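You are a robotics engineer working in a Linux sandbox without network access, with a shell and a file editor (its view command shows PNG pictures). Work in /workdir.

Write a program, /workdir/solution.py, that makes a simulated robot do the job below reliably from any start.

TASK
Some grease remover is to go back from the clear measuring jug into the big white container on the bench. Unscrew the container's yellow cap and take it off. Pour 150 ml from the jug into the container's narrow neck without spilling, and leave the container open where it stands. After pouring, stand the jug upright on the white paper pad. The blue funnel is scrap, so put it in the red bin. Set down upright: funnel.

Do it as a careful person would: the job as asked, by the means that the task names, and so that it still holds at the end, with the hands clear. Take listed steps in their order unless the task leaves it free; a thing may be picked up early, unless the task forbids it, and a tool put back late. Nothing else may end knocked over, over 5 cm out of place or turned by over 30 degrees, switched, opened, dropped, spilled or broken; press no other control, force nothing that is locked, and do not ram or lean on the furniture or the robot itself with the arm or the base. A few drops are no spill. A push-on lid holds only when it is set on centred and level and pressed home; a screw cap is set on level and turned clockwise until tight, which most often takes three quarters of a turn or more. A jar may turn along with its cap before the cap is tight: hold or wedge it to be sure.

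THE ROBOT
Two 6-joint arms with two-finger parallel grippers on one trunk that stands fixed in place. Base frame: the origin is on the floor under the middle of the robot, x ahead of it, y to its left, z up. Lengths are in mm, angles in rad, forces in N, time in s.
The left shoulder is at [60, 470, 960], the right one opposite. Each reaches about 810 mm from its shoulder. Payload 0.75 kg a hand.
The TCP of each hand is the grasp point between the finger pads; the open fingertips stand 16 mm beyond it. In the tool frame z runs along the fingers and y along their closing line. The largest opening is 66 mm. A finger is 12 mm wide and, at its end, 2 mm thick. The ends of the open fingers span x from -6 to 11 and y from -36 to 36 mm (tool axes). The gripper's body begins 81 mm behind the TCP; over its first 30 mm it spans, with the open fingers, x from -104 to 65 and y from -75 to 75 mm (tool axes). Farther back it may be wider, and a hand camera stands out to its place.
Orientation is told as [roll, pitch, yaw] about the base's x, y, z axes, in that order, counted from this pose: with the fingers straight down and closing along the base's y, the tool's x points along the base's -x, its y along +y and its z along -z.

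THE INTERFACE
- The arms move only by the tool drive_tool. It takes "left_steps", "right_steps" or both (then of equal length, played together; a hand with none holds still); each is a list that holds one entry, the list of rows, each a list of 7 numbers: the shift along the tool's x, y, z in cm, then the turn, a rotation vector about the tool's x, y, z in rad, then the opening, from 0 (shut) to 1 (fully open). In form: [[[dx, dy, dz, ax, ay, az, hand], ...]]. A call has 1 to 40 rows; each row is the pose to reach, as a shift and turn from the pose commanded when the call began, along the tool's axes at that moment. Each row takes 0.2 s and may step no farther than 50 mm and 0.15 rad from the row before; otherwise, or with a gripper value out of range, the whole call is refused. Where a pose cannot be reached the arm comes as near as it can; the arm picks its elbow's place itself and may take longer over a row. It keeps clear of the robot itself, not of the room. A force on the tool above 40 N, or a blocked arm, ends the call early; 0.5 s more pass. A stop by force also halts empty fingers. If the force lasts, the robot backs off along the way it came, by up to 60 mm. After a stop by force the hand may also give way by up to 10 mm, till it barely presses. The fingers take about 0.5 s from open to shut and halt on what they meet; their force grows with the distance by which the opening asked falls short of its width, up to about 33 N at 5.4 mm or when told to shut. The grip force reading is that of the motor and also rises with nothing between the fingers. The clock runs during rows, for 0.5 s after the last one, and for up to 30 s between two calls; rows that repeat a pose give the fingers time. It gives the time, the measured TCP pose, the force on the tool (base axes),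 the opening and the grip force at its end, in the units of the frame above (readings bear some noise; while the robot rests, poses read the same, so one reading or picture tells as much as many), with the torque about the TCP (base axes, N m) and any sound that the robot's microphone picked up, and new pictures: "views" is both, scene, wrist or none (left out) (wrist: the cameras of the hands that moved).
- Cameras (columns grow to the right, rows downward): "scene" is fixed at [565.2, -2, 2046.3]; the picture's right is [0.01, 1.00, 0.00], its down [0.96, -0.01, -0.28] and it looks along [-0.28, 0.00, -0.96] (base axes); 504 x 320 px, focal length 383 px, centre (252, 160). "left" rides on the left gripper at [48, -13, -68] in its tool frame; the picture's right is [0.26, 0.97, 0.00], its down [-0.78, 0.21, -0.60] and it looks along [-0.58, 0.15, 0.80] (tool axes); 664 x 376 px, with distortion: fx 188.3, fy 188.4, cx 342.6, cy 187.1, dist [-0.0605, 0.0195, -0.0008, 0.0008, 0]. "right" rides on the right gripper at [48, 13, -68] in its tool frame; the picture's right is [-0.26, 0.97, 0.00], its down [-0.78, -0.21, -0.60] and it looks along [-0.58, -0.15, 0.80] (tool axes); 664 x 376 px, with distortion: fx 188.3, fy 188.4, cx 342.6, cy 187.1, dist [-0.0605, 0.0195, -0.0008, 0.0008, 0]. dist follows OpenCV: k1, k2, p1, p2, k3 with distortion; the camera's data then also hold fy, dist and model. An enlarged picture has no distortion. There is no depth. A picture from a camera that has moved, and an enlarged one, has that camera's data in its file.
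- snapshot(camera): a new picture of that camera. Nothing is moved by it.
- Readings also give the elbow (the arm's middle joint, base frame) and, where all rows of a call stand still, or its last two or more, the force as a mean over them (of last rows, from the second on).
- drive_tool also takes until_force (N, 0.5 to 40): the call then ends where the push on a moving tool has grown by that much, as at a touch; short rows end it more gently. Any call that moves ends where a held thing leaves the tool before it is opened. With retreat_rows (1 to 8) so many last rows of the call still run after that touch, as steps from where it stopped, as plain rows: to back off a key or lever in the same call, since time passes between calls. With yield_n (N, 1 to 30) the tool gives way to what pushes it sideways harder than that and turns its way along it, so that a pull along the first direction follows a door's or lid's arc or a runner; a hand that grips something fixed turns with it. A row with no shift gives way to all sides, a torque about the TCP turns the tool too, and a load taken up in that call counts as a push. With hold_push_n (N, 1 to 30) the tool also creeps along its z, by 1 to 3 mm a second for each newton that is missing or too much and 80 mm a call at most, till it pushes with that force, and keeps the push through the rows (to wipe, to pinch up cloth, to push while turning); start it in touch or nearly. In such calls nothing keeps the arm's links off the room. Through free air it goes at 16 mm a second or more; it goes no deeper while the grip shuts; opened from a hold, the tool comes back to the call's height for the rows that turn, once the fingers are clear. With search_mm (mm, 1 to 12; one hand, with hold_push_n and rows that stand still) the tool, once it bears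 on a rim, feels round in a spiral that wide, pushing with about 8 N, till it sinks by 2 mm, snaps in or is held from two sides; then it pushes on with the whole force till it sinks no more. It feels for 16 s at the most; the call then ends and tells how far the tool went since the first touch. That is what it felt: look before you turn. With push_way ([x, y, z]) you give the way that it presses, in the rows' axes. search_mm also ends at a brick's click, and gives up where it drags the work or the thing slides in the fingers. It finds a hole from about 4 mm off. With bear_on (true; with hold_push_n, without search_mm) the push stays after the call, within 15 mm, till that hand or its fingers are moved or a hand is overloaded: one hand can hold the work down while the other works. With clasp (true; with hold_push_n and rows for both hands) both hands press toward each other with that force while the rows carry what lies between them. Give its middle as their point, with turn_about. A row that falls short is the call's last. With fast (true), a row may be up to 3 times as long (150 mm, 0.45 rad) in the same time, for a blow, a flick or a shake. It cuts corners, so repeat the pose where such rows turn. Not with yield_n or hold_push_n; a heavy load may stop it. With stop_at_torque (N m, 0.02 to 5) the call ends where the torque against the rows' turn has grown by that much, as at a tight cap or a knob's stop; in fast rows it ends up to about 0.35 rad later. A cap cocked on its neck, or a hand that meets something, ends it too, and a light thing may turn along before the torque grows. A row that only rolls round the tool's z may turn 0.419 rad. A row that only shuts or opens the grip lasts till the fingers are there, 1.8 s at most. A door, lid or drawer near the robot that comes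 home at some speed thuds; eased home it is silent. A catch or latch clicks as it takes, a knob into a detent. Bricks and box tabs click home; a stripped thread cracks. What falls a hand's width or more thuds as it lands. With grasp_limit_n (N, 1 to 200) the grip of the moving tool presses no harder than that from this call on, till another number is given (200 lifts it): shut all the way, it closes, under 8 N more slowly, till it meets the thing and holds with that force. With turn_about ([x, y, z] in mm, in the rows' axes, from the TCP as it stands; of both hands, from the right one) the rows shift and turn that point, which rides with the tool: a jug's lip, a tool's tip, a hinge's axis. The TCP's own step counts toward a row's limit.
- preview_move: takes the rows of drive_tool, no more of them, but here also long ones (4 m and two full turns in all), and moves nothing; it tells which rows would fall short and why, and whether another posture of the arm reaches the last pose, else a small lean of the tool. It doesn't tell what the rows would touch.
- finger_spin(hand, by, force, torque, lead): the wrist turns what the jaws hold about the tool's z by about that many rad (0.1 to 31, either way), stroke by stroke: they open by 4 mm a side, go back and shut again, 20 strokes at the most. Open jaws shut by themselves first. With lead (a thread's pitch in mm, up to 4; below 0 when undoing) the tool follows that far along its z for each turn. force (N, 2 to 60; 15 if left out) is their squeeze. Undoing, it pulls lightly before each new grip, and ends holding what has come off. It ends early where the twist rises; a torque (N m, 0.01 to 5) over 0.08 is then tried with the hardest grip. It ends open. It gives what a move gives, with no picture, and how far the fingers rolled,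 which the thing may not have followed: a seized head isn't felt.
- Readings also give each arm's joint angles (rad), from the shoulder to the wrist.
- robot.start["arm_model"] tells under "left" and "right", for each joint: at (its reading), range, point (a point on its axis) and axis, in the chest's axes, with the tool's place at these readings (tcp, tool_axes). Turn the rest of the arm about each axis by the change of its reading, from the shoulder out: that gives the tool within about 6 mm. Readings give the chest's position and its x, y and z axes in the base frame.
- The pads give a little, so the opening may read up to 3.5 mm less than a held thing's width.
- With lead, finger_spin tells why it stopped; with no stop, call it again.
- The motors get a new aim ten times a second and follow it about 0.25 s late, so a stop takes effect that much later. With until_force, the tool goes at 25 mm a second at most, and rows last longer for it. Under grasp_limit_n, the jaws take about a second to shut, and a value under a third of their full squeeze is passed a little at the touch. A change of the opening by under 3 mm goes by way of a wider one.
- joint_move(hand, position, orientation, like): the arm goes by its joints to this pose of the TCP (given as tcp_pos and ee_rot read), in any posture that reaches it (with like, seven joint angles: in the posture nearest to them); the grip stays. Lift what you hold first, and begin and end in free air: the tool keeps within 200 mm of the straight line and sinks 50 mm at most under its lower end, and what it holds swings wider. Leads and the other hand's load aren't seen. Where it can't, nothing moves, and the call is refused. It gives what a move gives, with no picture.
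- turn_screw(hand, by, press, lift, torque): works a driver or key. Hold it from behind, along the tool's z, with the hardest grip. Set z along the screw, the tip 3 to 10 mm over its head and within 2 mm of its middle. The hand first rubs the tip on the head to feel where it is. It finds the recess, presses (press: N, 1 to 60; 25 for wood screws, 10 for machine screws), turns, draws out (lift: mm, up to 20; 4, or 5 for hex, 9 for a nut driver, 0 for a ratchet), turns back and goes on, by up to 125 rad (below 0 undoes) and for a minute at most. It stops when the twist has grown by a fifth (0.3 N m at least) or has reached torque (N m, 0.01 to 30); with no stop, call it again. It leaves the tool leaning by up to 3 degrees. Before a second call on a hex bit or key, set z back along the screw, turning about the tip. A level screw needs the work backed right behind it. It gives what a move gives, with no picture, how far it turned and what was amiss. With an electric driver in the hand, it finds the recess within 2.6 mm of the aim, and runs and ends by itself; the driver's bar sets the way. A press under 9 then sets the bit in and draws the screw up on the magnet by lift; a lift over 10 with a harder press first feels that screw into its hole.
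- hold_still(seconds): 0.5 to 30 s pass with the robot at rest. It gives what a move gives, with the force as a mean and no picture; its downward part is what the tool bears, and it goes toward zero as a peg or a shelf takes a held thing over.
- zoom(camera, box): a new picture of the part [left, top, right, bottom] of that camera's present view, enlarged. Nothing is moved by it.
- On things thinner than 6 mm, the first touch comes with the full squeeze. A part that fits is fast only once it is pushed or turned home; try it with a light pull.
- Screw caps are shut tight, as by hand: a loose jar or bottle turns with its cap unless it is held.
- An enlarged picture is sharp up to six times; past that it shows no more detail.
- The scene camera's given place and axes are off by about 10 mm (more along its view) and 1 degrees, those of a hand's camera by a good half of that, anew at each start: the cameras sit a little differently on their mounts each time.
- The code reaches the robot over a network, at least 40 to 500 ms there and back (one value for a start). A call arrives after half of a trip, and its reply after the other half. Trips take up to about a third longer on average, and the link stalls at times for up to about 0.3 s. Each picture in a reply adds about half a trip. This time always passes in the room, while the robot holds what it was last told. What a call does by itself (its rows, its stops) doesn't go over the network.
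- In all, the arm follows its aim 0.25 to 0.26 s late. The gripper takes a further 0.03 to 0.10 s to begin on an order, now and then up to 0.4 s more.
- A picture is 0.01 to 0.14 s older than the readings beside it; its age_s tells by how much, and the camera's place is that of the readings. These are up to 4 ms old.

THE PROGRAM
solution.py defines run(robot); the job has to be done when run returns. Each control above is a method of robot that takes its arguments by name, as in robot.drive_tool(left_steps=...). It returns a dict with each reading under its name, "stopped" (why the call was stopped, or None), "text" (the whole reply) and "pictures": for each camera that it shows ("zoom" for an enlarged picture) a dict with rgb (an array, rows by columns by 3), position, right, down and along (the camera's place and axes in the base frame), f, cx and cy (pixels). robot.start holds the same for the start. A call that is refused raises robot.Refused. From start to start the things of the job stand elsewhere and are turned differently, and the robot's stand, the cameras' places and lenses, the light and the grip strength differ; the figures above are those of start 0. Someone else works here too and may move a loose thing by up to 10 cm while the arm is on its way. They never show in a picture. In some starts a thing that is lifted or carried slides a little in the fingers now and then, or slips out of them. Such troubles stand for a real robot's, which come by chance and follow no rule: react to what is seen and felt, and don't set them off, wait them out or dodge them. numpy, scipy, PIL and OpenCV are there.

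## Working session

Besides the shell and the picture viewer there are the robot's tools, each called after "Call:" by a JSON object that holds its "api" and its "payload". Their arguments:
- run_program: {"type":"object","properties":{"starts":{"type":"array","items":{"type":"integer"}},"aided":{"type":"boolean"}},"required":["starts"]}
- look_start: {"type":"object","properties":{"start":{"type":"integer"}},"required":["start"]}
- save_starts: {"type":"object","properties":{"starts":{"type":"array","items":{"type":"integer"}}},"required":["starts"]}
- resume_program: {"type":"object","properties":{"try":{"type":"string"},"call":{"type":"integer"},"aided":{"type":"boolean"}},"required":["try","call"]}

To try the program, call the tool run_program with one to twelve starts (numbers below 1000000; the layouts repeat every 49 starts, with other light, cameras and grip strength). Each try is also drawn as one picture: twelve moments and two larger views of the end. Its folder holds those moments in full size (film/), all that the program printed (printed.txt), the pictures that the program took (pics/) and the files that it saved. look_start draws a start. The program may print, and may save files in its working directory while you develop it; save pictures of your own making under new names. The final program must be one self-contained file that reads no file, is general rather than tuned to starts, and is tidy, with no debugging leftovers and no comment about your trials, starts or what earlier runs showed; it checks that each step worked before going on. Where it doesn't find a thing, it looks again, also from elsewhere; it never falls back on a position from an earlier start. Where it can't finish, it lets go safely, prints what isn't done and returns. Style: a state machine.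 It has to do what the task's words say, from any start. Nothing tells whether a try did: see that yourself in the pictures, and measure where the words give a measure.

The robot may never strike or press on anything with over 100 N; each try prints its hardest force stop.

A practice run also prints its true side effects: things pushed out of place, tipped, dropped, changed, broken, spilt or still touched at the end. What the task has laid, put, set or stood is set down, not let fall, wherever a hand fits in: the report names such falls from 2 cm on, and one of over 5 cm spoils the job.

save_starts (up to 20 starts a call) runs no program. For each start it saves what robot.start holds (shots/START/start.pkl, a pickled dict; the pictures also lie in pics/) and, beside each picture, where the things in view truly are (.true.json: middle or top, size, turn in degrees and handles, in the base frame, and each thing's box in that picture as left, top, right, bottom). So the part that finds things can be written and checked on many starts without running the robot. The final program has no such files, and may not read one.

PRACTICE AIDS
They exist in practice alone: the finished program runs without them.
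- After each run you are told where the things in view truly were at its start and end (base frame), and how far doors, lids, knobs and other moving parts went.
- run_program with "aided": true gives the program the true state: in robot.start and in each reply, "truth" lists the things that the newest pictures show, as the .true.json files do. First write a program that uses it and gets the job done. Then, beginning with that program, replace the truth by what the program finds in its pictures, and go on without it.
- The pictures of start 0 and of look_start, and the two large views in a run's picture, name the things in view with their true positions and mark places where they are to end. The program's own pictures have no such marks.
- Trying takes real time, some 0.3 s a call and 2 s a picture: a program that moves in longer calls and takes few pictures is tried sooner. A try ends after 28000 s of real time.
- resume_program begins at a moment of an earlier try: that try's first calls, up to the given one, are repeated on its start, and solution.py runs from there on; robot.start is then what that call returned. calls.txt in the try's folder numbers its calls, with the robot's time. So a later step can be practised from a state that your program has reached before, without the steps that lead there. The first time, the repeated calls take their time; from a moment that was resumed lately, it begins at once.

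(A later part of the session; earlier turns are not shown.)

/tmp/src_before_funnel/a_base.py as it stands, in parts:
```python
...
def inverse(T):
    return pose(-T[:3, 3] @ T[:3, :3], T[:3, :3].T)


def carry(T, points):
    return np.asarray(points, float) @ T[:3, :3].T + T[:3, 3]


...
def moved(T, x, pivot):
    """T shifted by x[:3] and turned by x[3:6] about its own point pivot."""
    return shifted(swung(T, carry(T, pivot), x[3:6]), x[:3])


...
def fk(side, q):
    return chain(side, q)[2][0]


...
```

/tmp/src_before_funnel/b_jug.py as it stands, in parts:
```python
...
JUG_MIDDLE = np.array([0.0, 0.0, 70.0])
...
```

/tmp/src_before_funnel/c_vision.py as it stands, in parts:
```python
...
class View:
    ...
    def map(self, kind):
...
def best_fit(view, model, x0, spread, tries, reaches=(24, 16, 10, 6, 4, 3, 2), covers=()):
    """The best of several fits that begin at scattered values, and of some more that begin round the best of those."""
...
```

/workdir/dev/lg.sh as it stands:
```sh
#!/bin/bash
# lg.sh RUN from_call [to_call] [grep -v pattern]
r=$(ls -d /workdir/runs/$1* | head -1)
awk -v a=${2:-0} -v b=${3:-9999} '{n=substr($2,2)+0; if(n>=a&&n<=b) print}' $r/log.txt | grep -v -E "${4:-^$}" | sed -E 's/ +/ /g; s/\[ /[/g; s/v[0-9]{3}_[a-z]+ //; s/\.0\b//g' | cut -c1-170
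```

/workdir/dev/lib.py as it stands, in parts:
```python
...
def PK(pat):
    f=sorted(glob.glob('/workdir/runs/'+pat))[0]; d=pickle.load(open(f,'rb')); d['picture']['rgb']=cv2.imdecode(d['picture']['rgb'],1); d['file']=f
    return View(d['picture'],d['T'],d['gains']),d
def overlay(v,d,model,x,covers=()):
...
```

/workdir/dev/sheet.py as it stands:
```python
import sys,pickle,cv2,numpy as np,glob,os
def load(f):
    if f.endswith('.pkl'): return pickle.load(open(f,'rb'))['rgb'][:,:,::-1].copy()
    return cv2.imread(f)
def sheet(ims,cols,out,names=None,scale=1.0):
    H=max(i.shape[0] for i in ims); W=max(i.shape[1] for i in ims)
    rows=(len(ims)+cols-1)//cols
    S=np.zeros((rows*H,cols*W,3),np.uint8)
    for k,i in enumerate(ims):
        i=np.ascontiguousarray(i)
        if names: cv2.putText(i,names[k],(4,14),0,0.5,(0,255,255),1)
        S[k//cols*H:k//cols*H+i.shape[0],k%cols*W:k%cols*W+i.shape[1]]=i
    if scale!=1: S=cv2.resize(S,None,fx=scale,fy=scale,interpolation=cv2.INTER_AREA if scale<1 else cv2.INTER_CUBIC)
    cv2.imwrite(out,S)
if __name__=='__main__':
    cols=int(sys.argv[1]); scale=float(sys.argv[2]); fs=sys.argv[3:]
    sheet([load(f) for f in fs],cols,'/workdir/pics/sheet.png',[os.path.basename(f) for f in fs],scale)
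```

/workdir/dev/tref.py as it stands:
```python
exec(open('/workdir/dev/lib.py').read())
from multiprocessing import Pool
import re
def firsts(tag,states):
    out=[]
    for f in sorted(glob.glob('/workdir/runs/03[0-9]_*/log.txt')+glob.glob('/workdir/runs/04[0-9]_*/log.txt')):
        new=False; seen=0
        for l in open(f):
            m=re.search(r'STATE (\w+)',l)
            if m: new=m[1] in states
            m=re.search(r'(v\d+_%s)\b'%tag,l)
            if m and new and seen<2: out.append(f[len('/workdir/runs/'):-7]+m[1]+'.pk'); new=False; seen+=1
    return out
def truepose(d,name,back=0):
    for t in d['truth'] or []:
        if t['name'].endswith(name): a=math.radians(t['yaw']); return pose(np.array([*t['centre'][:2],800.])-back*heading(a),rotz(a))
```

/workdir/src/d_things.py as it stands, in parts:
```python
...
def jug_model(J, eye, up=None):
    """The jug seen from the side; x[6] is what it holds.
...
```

```bash
cd /workdir; python3 dev/sheet.py 2 1.1 /tmp/g_039_start33_v113.png /tmp/g_039_start33_v115.png /tmp/g_039_start51_v092.png /tmp/g_039_start49_v088.png; dev/lg.sh 039_start33 103 113 | grep -E "jug" | cut -c1-140; python3 - <<'E'
exec(open('/workdir/dev/tref.py').read())
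for n in ('039_start33/v113','039_start33/v115','039_start51/v092'):
    v,d=PK(n+'_gauge.pk'); print(n,v.size,v.f,v.c,[t for t in d['truth'] if 'jug' in t['name']][0]['box'] if 0 else '', carry(inverse(d['guess']),v.p).round(), d['joints']['right'].round(2))
E
```

```text
 215.8 #106 examine scene jug (264 -180 800 y0 t0) -> 0.78 (262 -175 800 y4 t0) jug=[277, -174, 872] y3 t0
 215.8 #110 STATE take_jug cpu 39 real 490
 236.1 #113 gauge 0.54 ml 327 d [15.43 30.74 14.75] (277 -138 815 y3 t4.8) jug=[277, -174, 872] y3 t0
039_start33/v113 [664 377] [354.1 354.1] [237.2 366.9]  [  70. -198.  248.] [ 0.22 -0.14  2.   -2.5  -1.23  1.52]
039_start33/v115 [664 377] [309.8 309.8] [172.  321.3]  [  87. -157.  125.] [ 0.24  0.24  2.12 -1.82 -1.1   0.91]
039_start51/v092 [664 377] [283.9 283.9] [167.8 294.5]  [  90. -147.  113.] [ 1.48 -0.3   2.76  1.9  -1.12 -0.74]
```

View /workdir/pics/sheet.png

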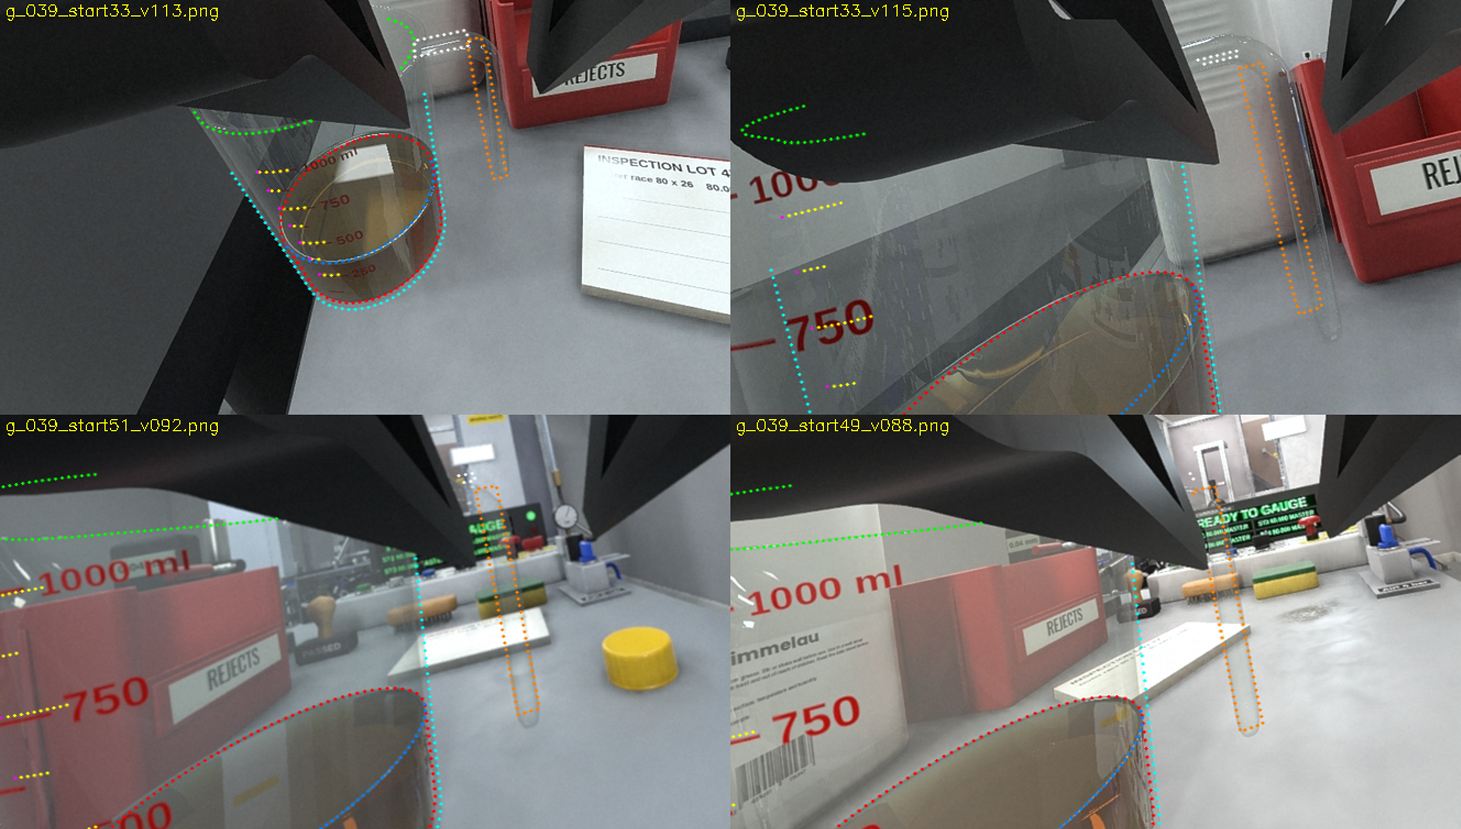

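```bash
cd /workdir; cat > /tmp/o.py <<'E'
exec(open('/workdir/dev/tref.py').read())
def go(a):
    n,reach,sw=a
    v,d=PK('039_start33/v%d_gauge.pk'%n); G=d['guess']; model=jug_model(G,v.p)
    sc,x=best_fit(v,model,[0]*6+[307],[reach]*3+[sw]*3+[8],300,(24,16,10,10,6,6,4,3,2),d['covers'])
    f='/tmp/o%d.png'%n; cv2.imwrite(f,overlay(v,d,model,x,d['covers'])); K=moved(G,x,JUG_MIDDLE)
    return f,sc,x.round(3),carry(inverse(K),v.p).round(),carry(inverse(K),fk('right',d['joints']['right'])[:3,3]).round()
R=Pool(2).map(go,[(113,30,.1),(115,18,.08),(117,18,.08)],1)
for r in R: print(*r)
os.system('python3 dev/sheet.py 2 1.1 '+' '.join(r[0] for r in R))
E
python3 /tmp/o.py
```

```text
/tmp/o113.png 0.6206636634565555 [ 16.538  23.422  23.266   0.102  -0.001  -0.109 320.962] [  76. -197.  246.] [  78. -121.  204.]
/tmp/o115.png 0.3433804107286362 [  9.254 -12.463  -1.035  -0.038  -0.03   -0.073 302.688] [  90. -140.  116.] [ 95. -53. 117.]
/tmp/o117.png 0.34027229913527185 [  5.876 -23.172   9.515  -0.008  -0.022  -0.031 305.844] [  88. -132.  110.] [ 96. -45. 108.]
```

View /workdir/pics/sheet.png

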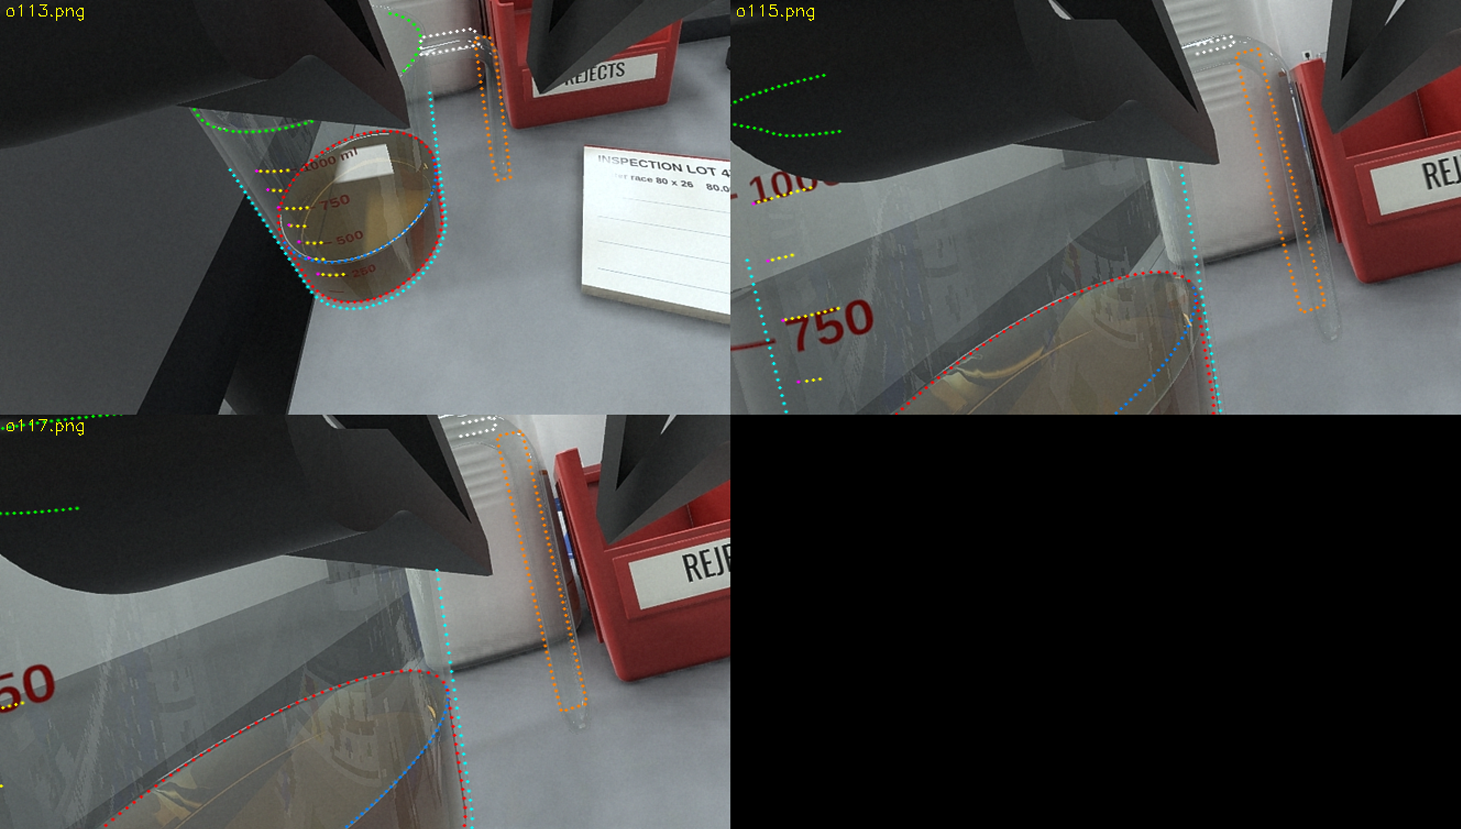

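```bash
cd /workdir; ls; ls dev src; wc -l src/*; cat src/h_eyes.py
```

```text
dev
pics
runs
shots
solution.py
src
start0
dev:
S.json
X.pkl
X3.pkl
an.py
base.py
base_old.py
build.sh
cand.py
colors.py
e1.py
e10.py
e11.py
e12.py
e13.py
e14.py
e15.py
e2.py
e3.py
e4.py
e5.py
e6.py
e7.py
e8.py
e9.py
ed.py
fr.py
fr2.py
funstat.py
gripstat.py
harness.py
jc3.py
jug.py
jugcal.py
jugcal2.py
jugshape.py
lay.py
layouts.json
lg.sh
lib.py
mk.sh
moved.py
off.py
pourlib.py
pourstat.py
sh.sh
sheet.py
t1.py
tc.py
tcal.py
tcon.py
tf.py
tf2.py
tf3.py
tfun.py
tg.py
tgauge.py
things.py
tj.py
tjug.py
tloc.py
tn.py
tp.py
tplan.py
track.py
tref.py
tref1.py
truecam.pkl
tstand.py
tstand2.py
tstand3.py
ttop.py
tv.py
tv2.py
vis0.py
vision.py
xlib.py
xv.py

src:
a_base.py
b_jug.py
c_vision.py
d_things.py
e_room.py
f_plan.py
g_arm.py
h_eyes.py
i_pour.py
j_job.py
  225 src/a_base.py
   67 src/b_jug.py
  173 src/c_vision.py
  219 src/d_things.py
  180 src/e_room.py
  241 src/f_plan.py
  163 src/g_arm.py
  112 src/h_eyes.py
  148 src/i_pour.py
  388 src/j_job.py
 1916 total


# ---------------------------------------------------------------- looking

HIDDEN_BY = {"pad": ("jug",), "bin": ("container", "funnel")}
HAND_PARTS = [box((-37, 67), (-76, 76), (-70, -105)), box((-115, 40), (-38, 38), (-100, -200))]


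class Eyes:
    """The three cameras. Those on the hands are set right by the fingers, the overhead one by the robot's stand."""

    def __init__(self, link):
        self.link, self.room = link, link.room
        self.lenses = dict(link.readings["pictures"])
        self.gains = {camera: grey_gains(picture["rgb"]) for camera, picture in self.lenses.items()}
        self.overview = self.lenses["scene"]
        self.mounts = {"scene": self.overhead_mount(), **{side: self.hand_mount(side) for side in OTHER}}

    def overhead_mount(self):
        C = camera_pose(self.overview)
        model = lambda x: carry(moved(np.eye(4), x, C[:3, 3]), STAND.points), STAND.curves, STAND.weights
        score, x = best_fit(View(self.overview, C, self.gains["scene"]), model, np.zeros(6), [8, 8, 12, 0.015, 0.015, 0.015], 120,
                            (16, 10, 6, 4, 3, 2))
        return inverse(moved(np.eye(4), x * (score > 0.3), C[:3, 3])) @ C

    def hand_mount(self, side):
        T, C = self.link.tool_pose(side), camera_pose(self.lenses[side])
        view = View(self.lenses[side], C, self.gains[side])
        score, x = best_fit(view, finger_model(T), np.zeros(6), [6, 6, 6, 0.01, 0.01, 0.01], 16)
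        return inverse(T @ moved(np.eye(4), x * (score > 0.6), LENS["left"])) @ C

    def view(self, camera, picture):
        carrier = np.eye(4) if camera == "scene" else fk(camera, self.room.joints[camera])
        return View(picture, carrier @ self.mounts[camera], self.gains[camera])

    def snapshot(self, camera):
        return self.view(camera, self.link.call("snapshot", camera=camera)["pictures"][camera])

    def look_over(self):
        self.overview = self.link.call("snapshot", camera="scene")["pictures"]["scene"]

    def zoom(self, camera, point, radius):
        wide = self.view(camera, self.lenses[camera])
        uv = wide.project(point + radius * np.vstack([wide.R.T[:2], -wide.R.T[:2]]))
        low = np.clip(uv.min(0), 0, wide.size - 24)
        frame = [round(edge) for edge in (*low, *np.clip(uv.max(0), low + 24, wide.size))]
        return self.view(camera, self.link.call("zoom", camera=camera, box=frame)["pictures"]["zoom"])

    def covers(self, camera, view, name):
        """The outlines of what may hide the thing: fingers, hands and forearms, and what stands on it or beside it."""
        solids = []
        for side in OTHER if camera == "scene" else [camera]:
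            elbow, wrist, T = (a[0] for a in chain(side, self.room.joints[side]))
            width = self.link.readings[side + "_width"]
            roots = [box((-22, 25), (sign * width / 2, sign * (width / 2 + 26)), (-50,)) for sign in (1, -1)]
            solids += [carry(T, np.vstack(finger)) for finger in zip(fingers(width), roots)]
            if camera == "scene":
                solids += [carry(T, part) for part in HAND_PARTS] + [np.vstack([ball(wrist, 42), ball(elbow, 42)])]
        solids += [carry(T, SHAPES[thing].points) for thing, T in self.room.poses().items() if thing in HIDDEN_BY.get(name, ())]
        return [uv[hull(uv)[:, 0]] for uv in map(view.project, solids)]

    def examine(self, camera, name, guess, yaws=None):
        """Enlarges the place of the guess and fits the thing there; again, if it lies off the middle."""
        look = LOOKS[name]
        for _ in range(2):
            view = self.zoom(camera, carry(guess, UP * look.height), look.frame)
            score, T = locate(view, name, guess, look.yaws if yaws is None else yaws, self.covers(camera, view, name), self.room.ml)
            if apart(T, guess) < 25 or score < 0.7 * look.good:
                break
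            guess = T
        return score, T

    def find(self, camera, shapes, known=None):
        """The shape in which a thing shows, and its pose, or None. It is sought first where it was, then all over the picture."""
        def guesses():
            yield from [] if known is None else [known]
            view = self.view(camera, self.overview) if camera == "scene" else self.snapshot(camera)
            yield from itertools.chain(*zip(*(spots(view, shape, 4) for shape in shapes)))

        lead, found = 0.0, None
        for guess in guesses():
            for shape in shapes:
                score, T = self.examine(camera, shape, guess)
                if score - LOOKS[shape].good > lead:
                    lead, found = score - LOOKS[shape].good, (shape, T)
            if lead > 0.1:
                break
        return found

    def refine(self, side, name, guess, pivot, radius, reach):
        """The score and the pose of a thing as the hand's camera sees it, about reach from the guess at most."""
        view = self.zoom(side, carry(guess, pivot), radius)
        spread = [reach] * 3 + [0.05, 0.05, 0.05 * (name != "cap"), 30 * (name == "jug")]
        score, x = best_fit(view, shape_model(name, guess, pivot), [0] * 6 + [self.room.ml], spread, round(2 * reach),
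                            (40, 24, 16, 10, 6, 4, 3, 2), self.covers(side, view, name))
        return score, moved(guess, x, pivot)

    def gauge(self, guess, reach):
        """The score, the pose and the content of the standing jug, as the right camera sees it from the side."""
        view = self.zoom("right", carry(guess, [22, 0, 70]), 90 + 2 * reach)
        spread = [reach] * 3 + [0.015 + reach / 500] * 2 + [0.05, 35]
        score, x = best_fit(view, jug_model(guess, view.p), [0] * 6 + [self.room.ml], spread, round(2 * reach),
                            (40, 24, 16, 10, 10, 6, 6, 4, 3, 2), self.covers("right", view, "jug"))
        return score, moved(guess, x, JUG_MIDDLE), x[6]

    def bare(self, points):
        """For points of the bench: was all round them plain, and as bright as most of it, in the last overview?"""
        view = self.view("scene", self.overview)
        uv = view.project(points[:, None] + np.vstack([ring(r, 0, 16) for r in (8, 20, 32, 44)]))
        colours = np.log(sample(cv2.blur(view.image, (2, 2)), uv) + 25)
        level = np.median(colours, axis=(1, 2))
        return (np.ptp(colours, axis=1).max(1) < 0.25) & view.inside(uv).all(1) & (level > np.percentile(level, 75) - 0.35)
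```

```bash
cd /workdir; cat src/j_job.py
```

```text
# ---------------------------------------------------------------- the state machine

TASKS = {"open": "the cap is not off the container", "pour": f"{AMOUNT:.0f} ml are not poured",
         "stand": "the jug is not on the pad", "scrap": "the funnel is not upright in the bin"}
WIDTHS = {"container": (17, 29), "cap": (41, 51), "jug": (2, 14), "bow": (15, 25), "funnel": (2, 18)}
OVERVIEWS = [("right", (330, -330, 1250), (450, -250, BENCH)), ("left", (330, 330, 1250), (450, 200, BENCH))]
UNSCREWED, THREAD_RISE = 5.1, 0.6
SHORTFALL = 8.0
STEEP_BIASES = (8.0, 10.0, 15.0)  # the level reads some ml too low in a steeply tilted jug; each top-up allows for more
ATTEMPTS = 5


class Job:
    """Each state is a method that does one step, checks it and names the next state."""

    def __init__(self, robot):
        self.room = Room()
        self.link = Link(robot, self.room)
        self.arms = {side: Arm(self.link, side) for side in OTHER}
        self.eyes = Eyes(self.link)
        self.done, self.failures, self.task = set(), dict.fromkeys([*TASKS, None], 0), "open"
        self.holder = self.turner = None
        self.origins = {}
        self.poured, self.full = 0.0, None

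    # ------------------------------------------------------------ shared steps

    def need(self, *names):
        for name in names:
            if name not in self.room.poses():
                raise Setback(f"the {name} was not found")

    def park(self, side):
        """Takes an arm out of the way. An empty hand first opens and draws back from whatever it is at."""
        arm = self.arms[side]
        if arm.load:
            arm.travel(best(waiting_places(self.room, side), "hold the load aside").path[0])
            return
        if np.abs(arm.q - PARK).max() < 0.1:
            return
        if arm.opening == 0:
            arm.grip(min(1.0, (arm.width + 24) / 66))
        if self.room.gaps(side, arm.q[None], arm.opening).min() < 12:
            ways = (trace(side, line(arm.pose, shifted(backed(arm.pose, back), UP * up)), arm.q)
                    for back, up in ((65, 0), (55, 25), (35, 45), (0, 50)))
            ways = [Q for Q in ways if Q is not None and np.abs(np.diff(Q, axis=0)).max() < 1]
            if ways:
                arm.follow(max(ways, key=lambda Q: np.minimum(self.room.gaps(side, Q, arm.opening).min(1), 10).mean()), STEADY)
        arm.travel(PARK)

    def seek(self, name, *shapes):
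        """Looks for a thing from above, then with the hands' cameras. Gives the shape in which it shows."""
        known = self.room.things.get(name)
        for camera, eye, target in [("scene", None, None)] + OVERVIEWS:
            if camera != "scene":
                if self.arms[camera].load:
                    continue
                self.arms[camera].travel(ik(camera, gaze(camera, np.array(eye, float), np.array(target), 0))[0])
            found = self.eyes.find(camera, shapes, known)
            if camera != "scene":
                self.park(camera)
            if found:
                self.room.things[name] = found[1]
                return found[0]
        self.room.things.pop(name, None)
        return None

    def close_in(self, plan, name, opening, look, vantage=None):
        """Goes to a grasp once two looks agree; look(guess, reach) gives the score and the pose of the thing.

        The hand looks from just behind the grasp, or else from the vantage, a pose in the thing's frame.
        """
        arm, T = self.arms[plan.side], self.room.things[name]
        arm.travel(plan.path[0], opening)
        for k, reach in enumerate((18.0, 7.0, 6.0, 6.0)):
            before, (score, T) = T, look(T, reach)
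            if score < (0.22 if k else 0.35):
                break
            grasp = T @ plan.grip
            if k and apart(before @ plan.grip, grasp) < 12:
                arm.settle(backed(grasp, 45))
                arm.settle(grasp)
                return T
            if vantage is None:
                arm.move(backed(grasp, 75))
                arm.settle(backed(grasp, 45))
            else:
                arm.move(T @ vantage)
        raise Setback(f"the {name} is not where it was")

    def clasp(self, arm, part):
        arm.grip(0.0)
        self.check_grip(arm, part)

    def check_grip(self, arm, part):
        if not WIDTHS[part][0] < arm.width < WIDTHS[part][1]:
            raise Setback(f"the {arm.side} hand does not have the {part}")

    def pick_up(self, arm, load, T, height):
        """Lifts the thing that stands at T."""
        del self.room.things[load.name]
        arm.load, self.origins[load.name] = load, T
        arm.move(shifted(T @ load.grip, UP * height), pace=GENTLE, free=False)
        self.check_grip(arm, load.name)

    def let_go(self, arm, opening):
        name, at = arm.load.name, self.room.poses()[arm.load.name]
        self.room.things[name], arm.load = pose([*at[:2, 3], BENCH], rotz(yaw_of(at))), None
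        arm.grip(opening)

    def see_load_over(self, arm, under, T):
        """Looks from above at the thing under the load and at the load, which is thought to be at T.

        Corrects how the load is thought to lie in the hand, and gives where it is.
        """
        name, place = arm.load.name, self.room.things[under]
        self.check_grip(arm, name)
        score, seen_place = self.eyes.examine("scene", under, place, yaws=(0,))
        if score < LOOKS[under].good or apart(seen_place, place) > 15 or twist(seen_place, place) > 0.12:
            raise Setback(f"the {under} is not where it was")
        for by in np.vstack([np.zeros(3), ring(35, 0, 5)]):
            score, seen = self.eyes.examine("scene", name, shifted(T, by), yaws=(0,))
            if score > 0.85 * LOOKS[name].good:
                at = pose(seen[:3, 3] + place[:3, 3] - seen_place[:3, 3], self.room.poses()[name][:3, :3])
                arm.load = arm.load._replace(grip=inverse(at) @ arm.pose)
                return at
        raise Setback(f"the {name} does not show over the {under}")

    # ------------------------------------------------------------ states

    def survey(self):
        """Parks the arms, the empty one first, finds all things anew and sees what is done."""
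        for side in sorted(OTHER, key=lambda side: bool(self.room.loads[side])):
            self.park(side)
        self.eyes.look_over()
        held = {load.name for load in self.room.loads.values() if load}
        is_open = self.seek("container", "container", "open container") == "open container"
        self.done = {"open"} if is_open and "cap" not in held else set()
        for name in ("jug", "pad", "funnel", "bin") + ("cap",) * ("open" in self.done):
            if name not in held:
                self.seek(name, name)
        if self.poured > AMOUNT - SHORTFALL:
            self.done.add("pour")
        for task, name, under, half_sizes in (("stand", "jug", "pad", (35, 18)), ("scrap", "funnel", "bin", (30, 75))):
            if {name, under} <= set(self.room.things):
                at = carry(inverse(self.room.things[under]), self.room.things[name][:3, 3])
                self.done |= {task} if np.all(np.abs(at[:2]) < half_sizes) else set()
        return "choose"

    def choose(self):
        """The next state, by what the hands hold and by what is still to do."""
        open_tasks = [task for task in TASKS if task not in self.done and self.failures[task] < ATTEMPTS]
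        if "open" not in self.done:
            open_tasks = [task for task in open_tasks if task not in ("pour", "stand")]
        held = next((load.name for load in self.room.loads.values() if load), None)
        task = next(iter(open_tasks), None)
        if task != self.task:
            self.task, self.room.whim = task, 0.0
        if held:
            return {("cap", "open"): "lay_cap", ("jug", "pour"): "pour", ("jug", "stand"): "stand_jug",
                    ("funnel", "scrap"): "bin_funnel"}.get((held, self.task), "put_back")
        return {"open": "hold_container", "pour": "take_jug", "stand": "take_jug", "scrap": "take_funnel", None: "end"}[self.task]

    def hold_container(self):
        self.need("container")
        plan = plan_opening(self.room)
        self.holder, self.turner = self.arms[plan.side], self.arms[OTHER[plan.side]]
        self.close_in(plan, "container", BAR_OPENING,
                      lambda T, reach: self.eyes.refine(plan.side, "container's end", T, np.array([50.0, 0, 215]), 100, reach))
        self.clasp(self.holder, "container")
        return "unscrew_cap"

    def unscrew_cap(self):
        """Turns the cap stroke by stroke.

        The arm's readings are off by another amount at each end of a stroke; a stroke in the air measures this drift.
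        """
        arm = self.turner
        plan = best(strokes(self.room, arm.side), "turn the cap")
        R = (self.room.things["container"] @ plan.grip)[:3, :3]
        cap = carry(self.room.things["container"], UP * CAP_SEAT)
        arm.travel(plan.path[0], 1.0)

        def look(reach):
            score, T = self.eyes.refine(arm.side, "cap", pose(cap), UP * 11, 45 + reach, reach)
            if score < 0.5:
                raise Setback("the cap is not where it was")
            return carry(T, UP * 11) - UP * 11

        cap = look(14.0)
        air = stroke_poses(hovering(pose(cap + UP * CAP_GRIP, R)), cap, plan.extra)
        arm.settle(air[0])
        arm.follow(arm.path(air), TURNING)
        at_end = look(14.0)
        arm.follow(arm.path(air[::-1]))
        cap = look(6.0)
        drift = at_end - cap
        for turned in np.arange(plan.extra, 3 * UNSCREWED, plan.extra):
            grasp = pose(cap + UP * CAP_GRIP, R)
            arm.settle(grasp)
            self.clasp(arm, "cap")
            self.check_grip(self.holder, "container")
            arc = stroke_poses(grasp, cap, plan.extra)
            arc = [shifted(T, t * (drift + UP * THREAD_RISE * plan.extra)) for T, t in zip(arc, np.linspace(0, 1, len(arc)))]
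            arm.follow(arm.path(arc), TURNING, free=False)
            self.check_grip(arm, "cap")
            if turned >= UNSCREWED and self.lift_cap(arm, arc[-1]):
                arm.load = Load("cap", shifted(grasp, -cap), 1.2)
                self.origins["cap"] = arc[-1] @ inverse(arm.load.grip)
                return "release_container"
            arm.grip(1.0)
            arm.follow(arm.path(arc[::-1]), free=False)
            cap = look(6.0)
        raise Setback("the cap does not come off")

    def lift_cap(self, arm, T):
        """Pulls lightly; a cap that is free comes along."""
        before = arm.pose[2, 3]
        arm.move(shifted(T, UP * 22), pace=GENTLE, free=False)
        if arm.pose[2, 3] - before < 11:
            arm.move(T, pace=GENTLE, free=False)
            return False
        arm.move(shifted(backed(T, 15), UP * 38), pace=GENTLE)
        self.check_grip(arm, "cap")
        return True

    def release_container(self):
        self.park(self.holder.side)
        return "lay_cap"

    def lay_cap(self):
        arm = self.turner
        plan = best(cap_places(self.room, arm.side, self.eyes.bare), "lay the cap down")
        arm.travel(plan.path[0])
        self.check_grip(arm, "cap")
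        arm.lower(fk(arm.side, plan.path[-1]), -3.0)
        self.let_go(arm, 0.9)
        return "survey"

    def take_jug(self):
        self.need("container", "jug", "pad")
        grasps = ranked(handle_grasps(self.room))
        plans = ranked(jug_jobs(self.room)) if self.task == "pour" else grasps
        if not plans or (grasps[0].cost > 6 and ranked(jug_turns(self.room))):
            return "swivel_jug"
        arm, readings = self.arms["right"], []

        def look(T, reach):
            score, T, ml = self.eyes.gauge(T, reach)
            readings.append((score, ml))
            self.room.ml = max(readings)[1]
            return score, T

        J = self.close_in(plans[0], "jug", HANDLE_OPENING, look, JUG_NEAR_LOOK)
        self.clasp(arm, "jug")
        self.pick_up(arm, Load("jug", sagged(plans[0].grip), JUG_CARRY_TILT), J, 60)
        return "choose"

    def swivel_jug(self):
        """Turns the standing jug by its handle till the handle is easy to take."""
        plan, arm = best(jug_turns(self.room), "take the jug"), self.arms["right"]
        J = self.close_in(plan, "jug", BOW_OPENING,
                          lambda T, reach: self.eyes.refine("right", "jug", T, np.array([20.0, 0, 125]), 85 + reach, reach),
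                          overlooking(plan.grip, 175))
        self.clasp(arm, "bow")
        arm.follow(arm.path(stroke_poses(fk("right", arm.goal), carry(J, UP * 131), plan.extra)), STEADY, free=False)
        self.room.things["jug"] = self.room.things["jug"] @ pose([0, 0, 0], rotz(plan.extra))
        self.failures[self.task] += 0.5
        return "survey"

    def pour(self):
        self.need("container")
        arm = self.arms["right"]
        plan = best(pours(self.room, arm.load, arm.q), "pour")
        azimuth, lookout = plan.extra
        self.arms["left"].travel(lookout)
        pour = Pour(self.eyes, arm, self.arms["left"], azimuth, self.room.ml)
        arm.travel(plan.path[0])
        self.check_grip(arm, "jug")
        try:
            pour.see_neck()
            pour.see_jug(WIDE, WIDE)
            pour.measure()
            self.full = self.full or pour.ml
            for bias in STEEP_BIASES:
                if self.full - pour.ml < AMOUNT - SHORTFALL:
                    pour.dispense(self.full - AMOUNT - bias)
                    pour.measure()
        finally:
            self.room.ml, self.poured = pour.ml, (self.full or pour.ml) - pour.ml
            arm.load = arm.load._replace(grip=pose(arm.load.grip[:3, 3], pour.grip[:3, :3]))
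        if self.poured < AMOUNT - SHORTFALL:
            raise Setback("too little has been poured")
        self.done.add("pour")
        self.park("left")
        return "choose"

    def stand_jug(self):
        self.need("pad")
        arm = self.arms["right"]
        plan = best(jug_places(self.room, arm.load, arm.q), "stand the jug on the pad")
        arm.travel(plan.path[0])
        arm.settle(shifted(plan.extra @ arm.load.grip, UP * 50))
        self.see_load_over(arm, "pad", self.room.poses()["jug"])
        for _ in range(3):
            arm.lower(plan.extra @ arm.load.grip)
            if apart(self.see_load_over(arm, "pad", plan.extra), plan.extra) < 10:
                break
            arm.move(shifted(arm.pose, UP * 35), pace=GENTLE, free=False)
        else:
            raise Setback("the jug does not come down on the middle of the pad")
        self.let_go(arm, HANDLE_OPENING)
        arm.move(backed(arm.pose, 60))
        self.failures["stand"] += 1
        return "survey"

    def take_funnel(self):
        self.need("funnel", "bin")
        plan, arm = best(funnel_jobs(self.room), "take the funnel"), self.arms["left"]
        F = self.close_in(plan, "funnel", SPOUT_OPENING, lambda T, reach: self.eyes.refine("left", "funnel", T, UP * 45, 90, reach))
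        self.clasp(arm, "funnel")
        self.pick_up(arm, Load("funnel", plan.grip, 0.8), F, 40)
        return "choose"

    def bin_funnel(self):
        self.need("bin")
        arm = self.arms["left"]
        plan = best(funnel_places(self.room, arm.load, arm.q), "put the funnel in the bin")
        arm.travel(plan.path[0])
        self.see_load_over(arm, "bin", self.room.poses()["funnel"])
        for F in plan.extra[:3]:
            for _ in range(4):
                arm.settle(F @ arm.load.grip)
                miss = self.see_load_over(arm, "bin", self.room.poses()["funnel"])[:3, 3] - F[:3, 3]
                if np.all(np.abs(miss @ self.room.things["bin"][:3, :2]) < (4, 9)):
                    break
            else:
                raise Setback("the funnel does not come to rest over the bin")
        arm.move(*(F @ arm.load.grip for F in plan.extra[3:5]), pace=GENTLE)
        arm.lower(plan.extra[-1] @ arm.load.grip)
        self.let_go(arm, 0.4)
        arm.move(shifted(backed(arm.pose, 30), UP * 20))
        self.failures["scrap"] += 1
        return "survey"

    def put_back(self):
        """Sets a load down where it was taken from."""
        arm = next(arm for arm in self.arms.values() if arm.load)
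        T = self.origins[arm.load.name] @ arm.load.grip
        paths = traces(arm.side, line(shifted(T, UP * 60), T))
        arm.travel(best((Plan(np.abs(Q[0] - arm.q).max(), arm.side, T, Q) for Q in paths), "put the load back").path[0])
        arm.lower(T)
        self.let_go(arm, min(1.0, (arm.width + 24) / 66))
        return "survey"

    def recover(self, trouble):
        """Counts a setback and forgets a load that has left the hand."""
        print(f"Setback: {trouble}")
        self.failures[self.task] += 1
        self.room.whim = min(self.room.whim + 1.5, 4.0)
        for arm in self.arms.values():
            if arm.load and arm.width < WIDTHS[arm.load.name][0]:
                self.let_go(arm, 0.5)
        return "survey" if self.failures[self.task] < 2 * ATTEMPTS else "end"

    def report(self):
        for task, complaint in TASKS.items():
            if task not in self.done:
                print(f"Not done: {complaint}")
        for side, load in self.room.loads.items():
            if load:
                print(f"Not done: the {side} hand found no safe place for the {load.name} and keeps it")
        print(f"Poured {self.poured:.0f} ml")


def run(robot):
    job = Job(robot)
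    state = "survey"
    for _ in range(150):
        try:
            state = getattr(job, state)()
        except (Setback, ValueError) as trouble:
            state = job.recover(trouble)
        if state == "end":
            break
    job.report()
```

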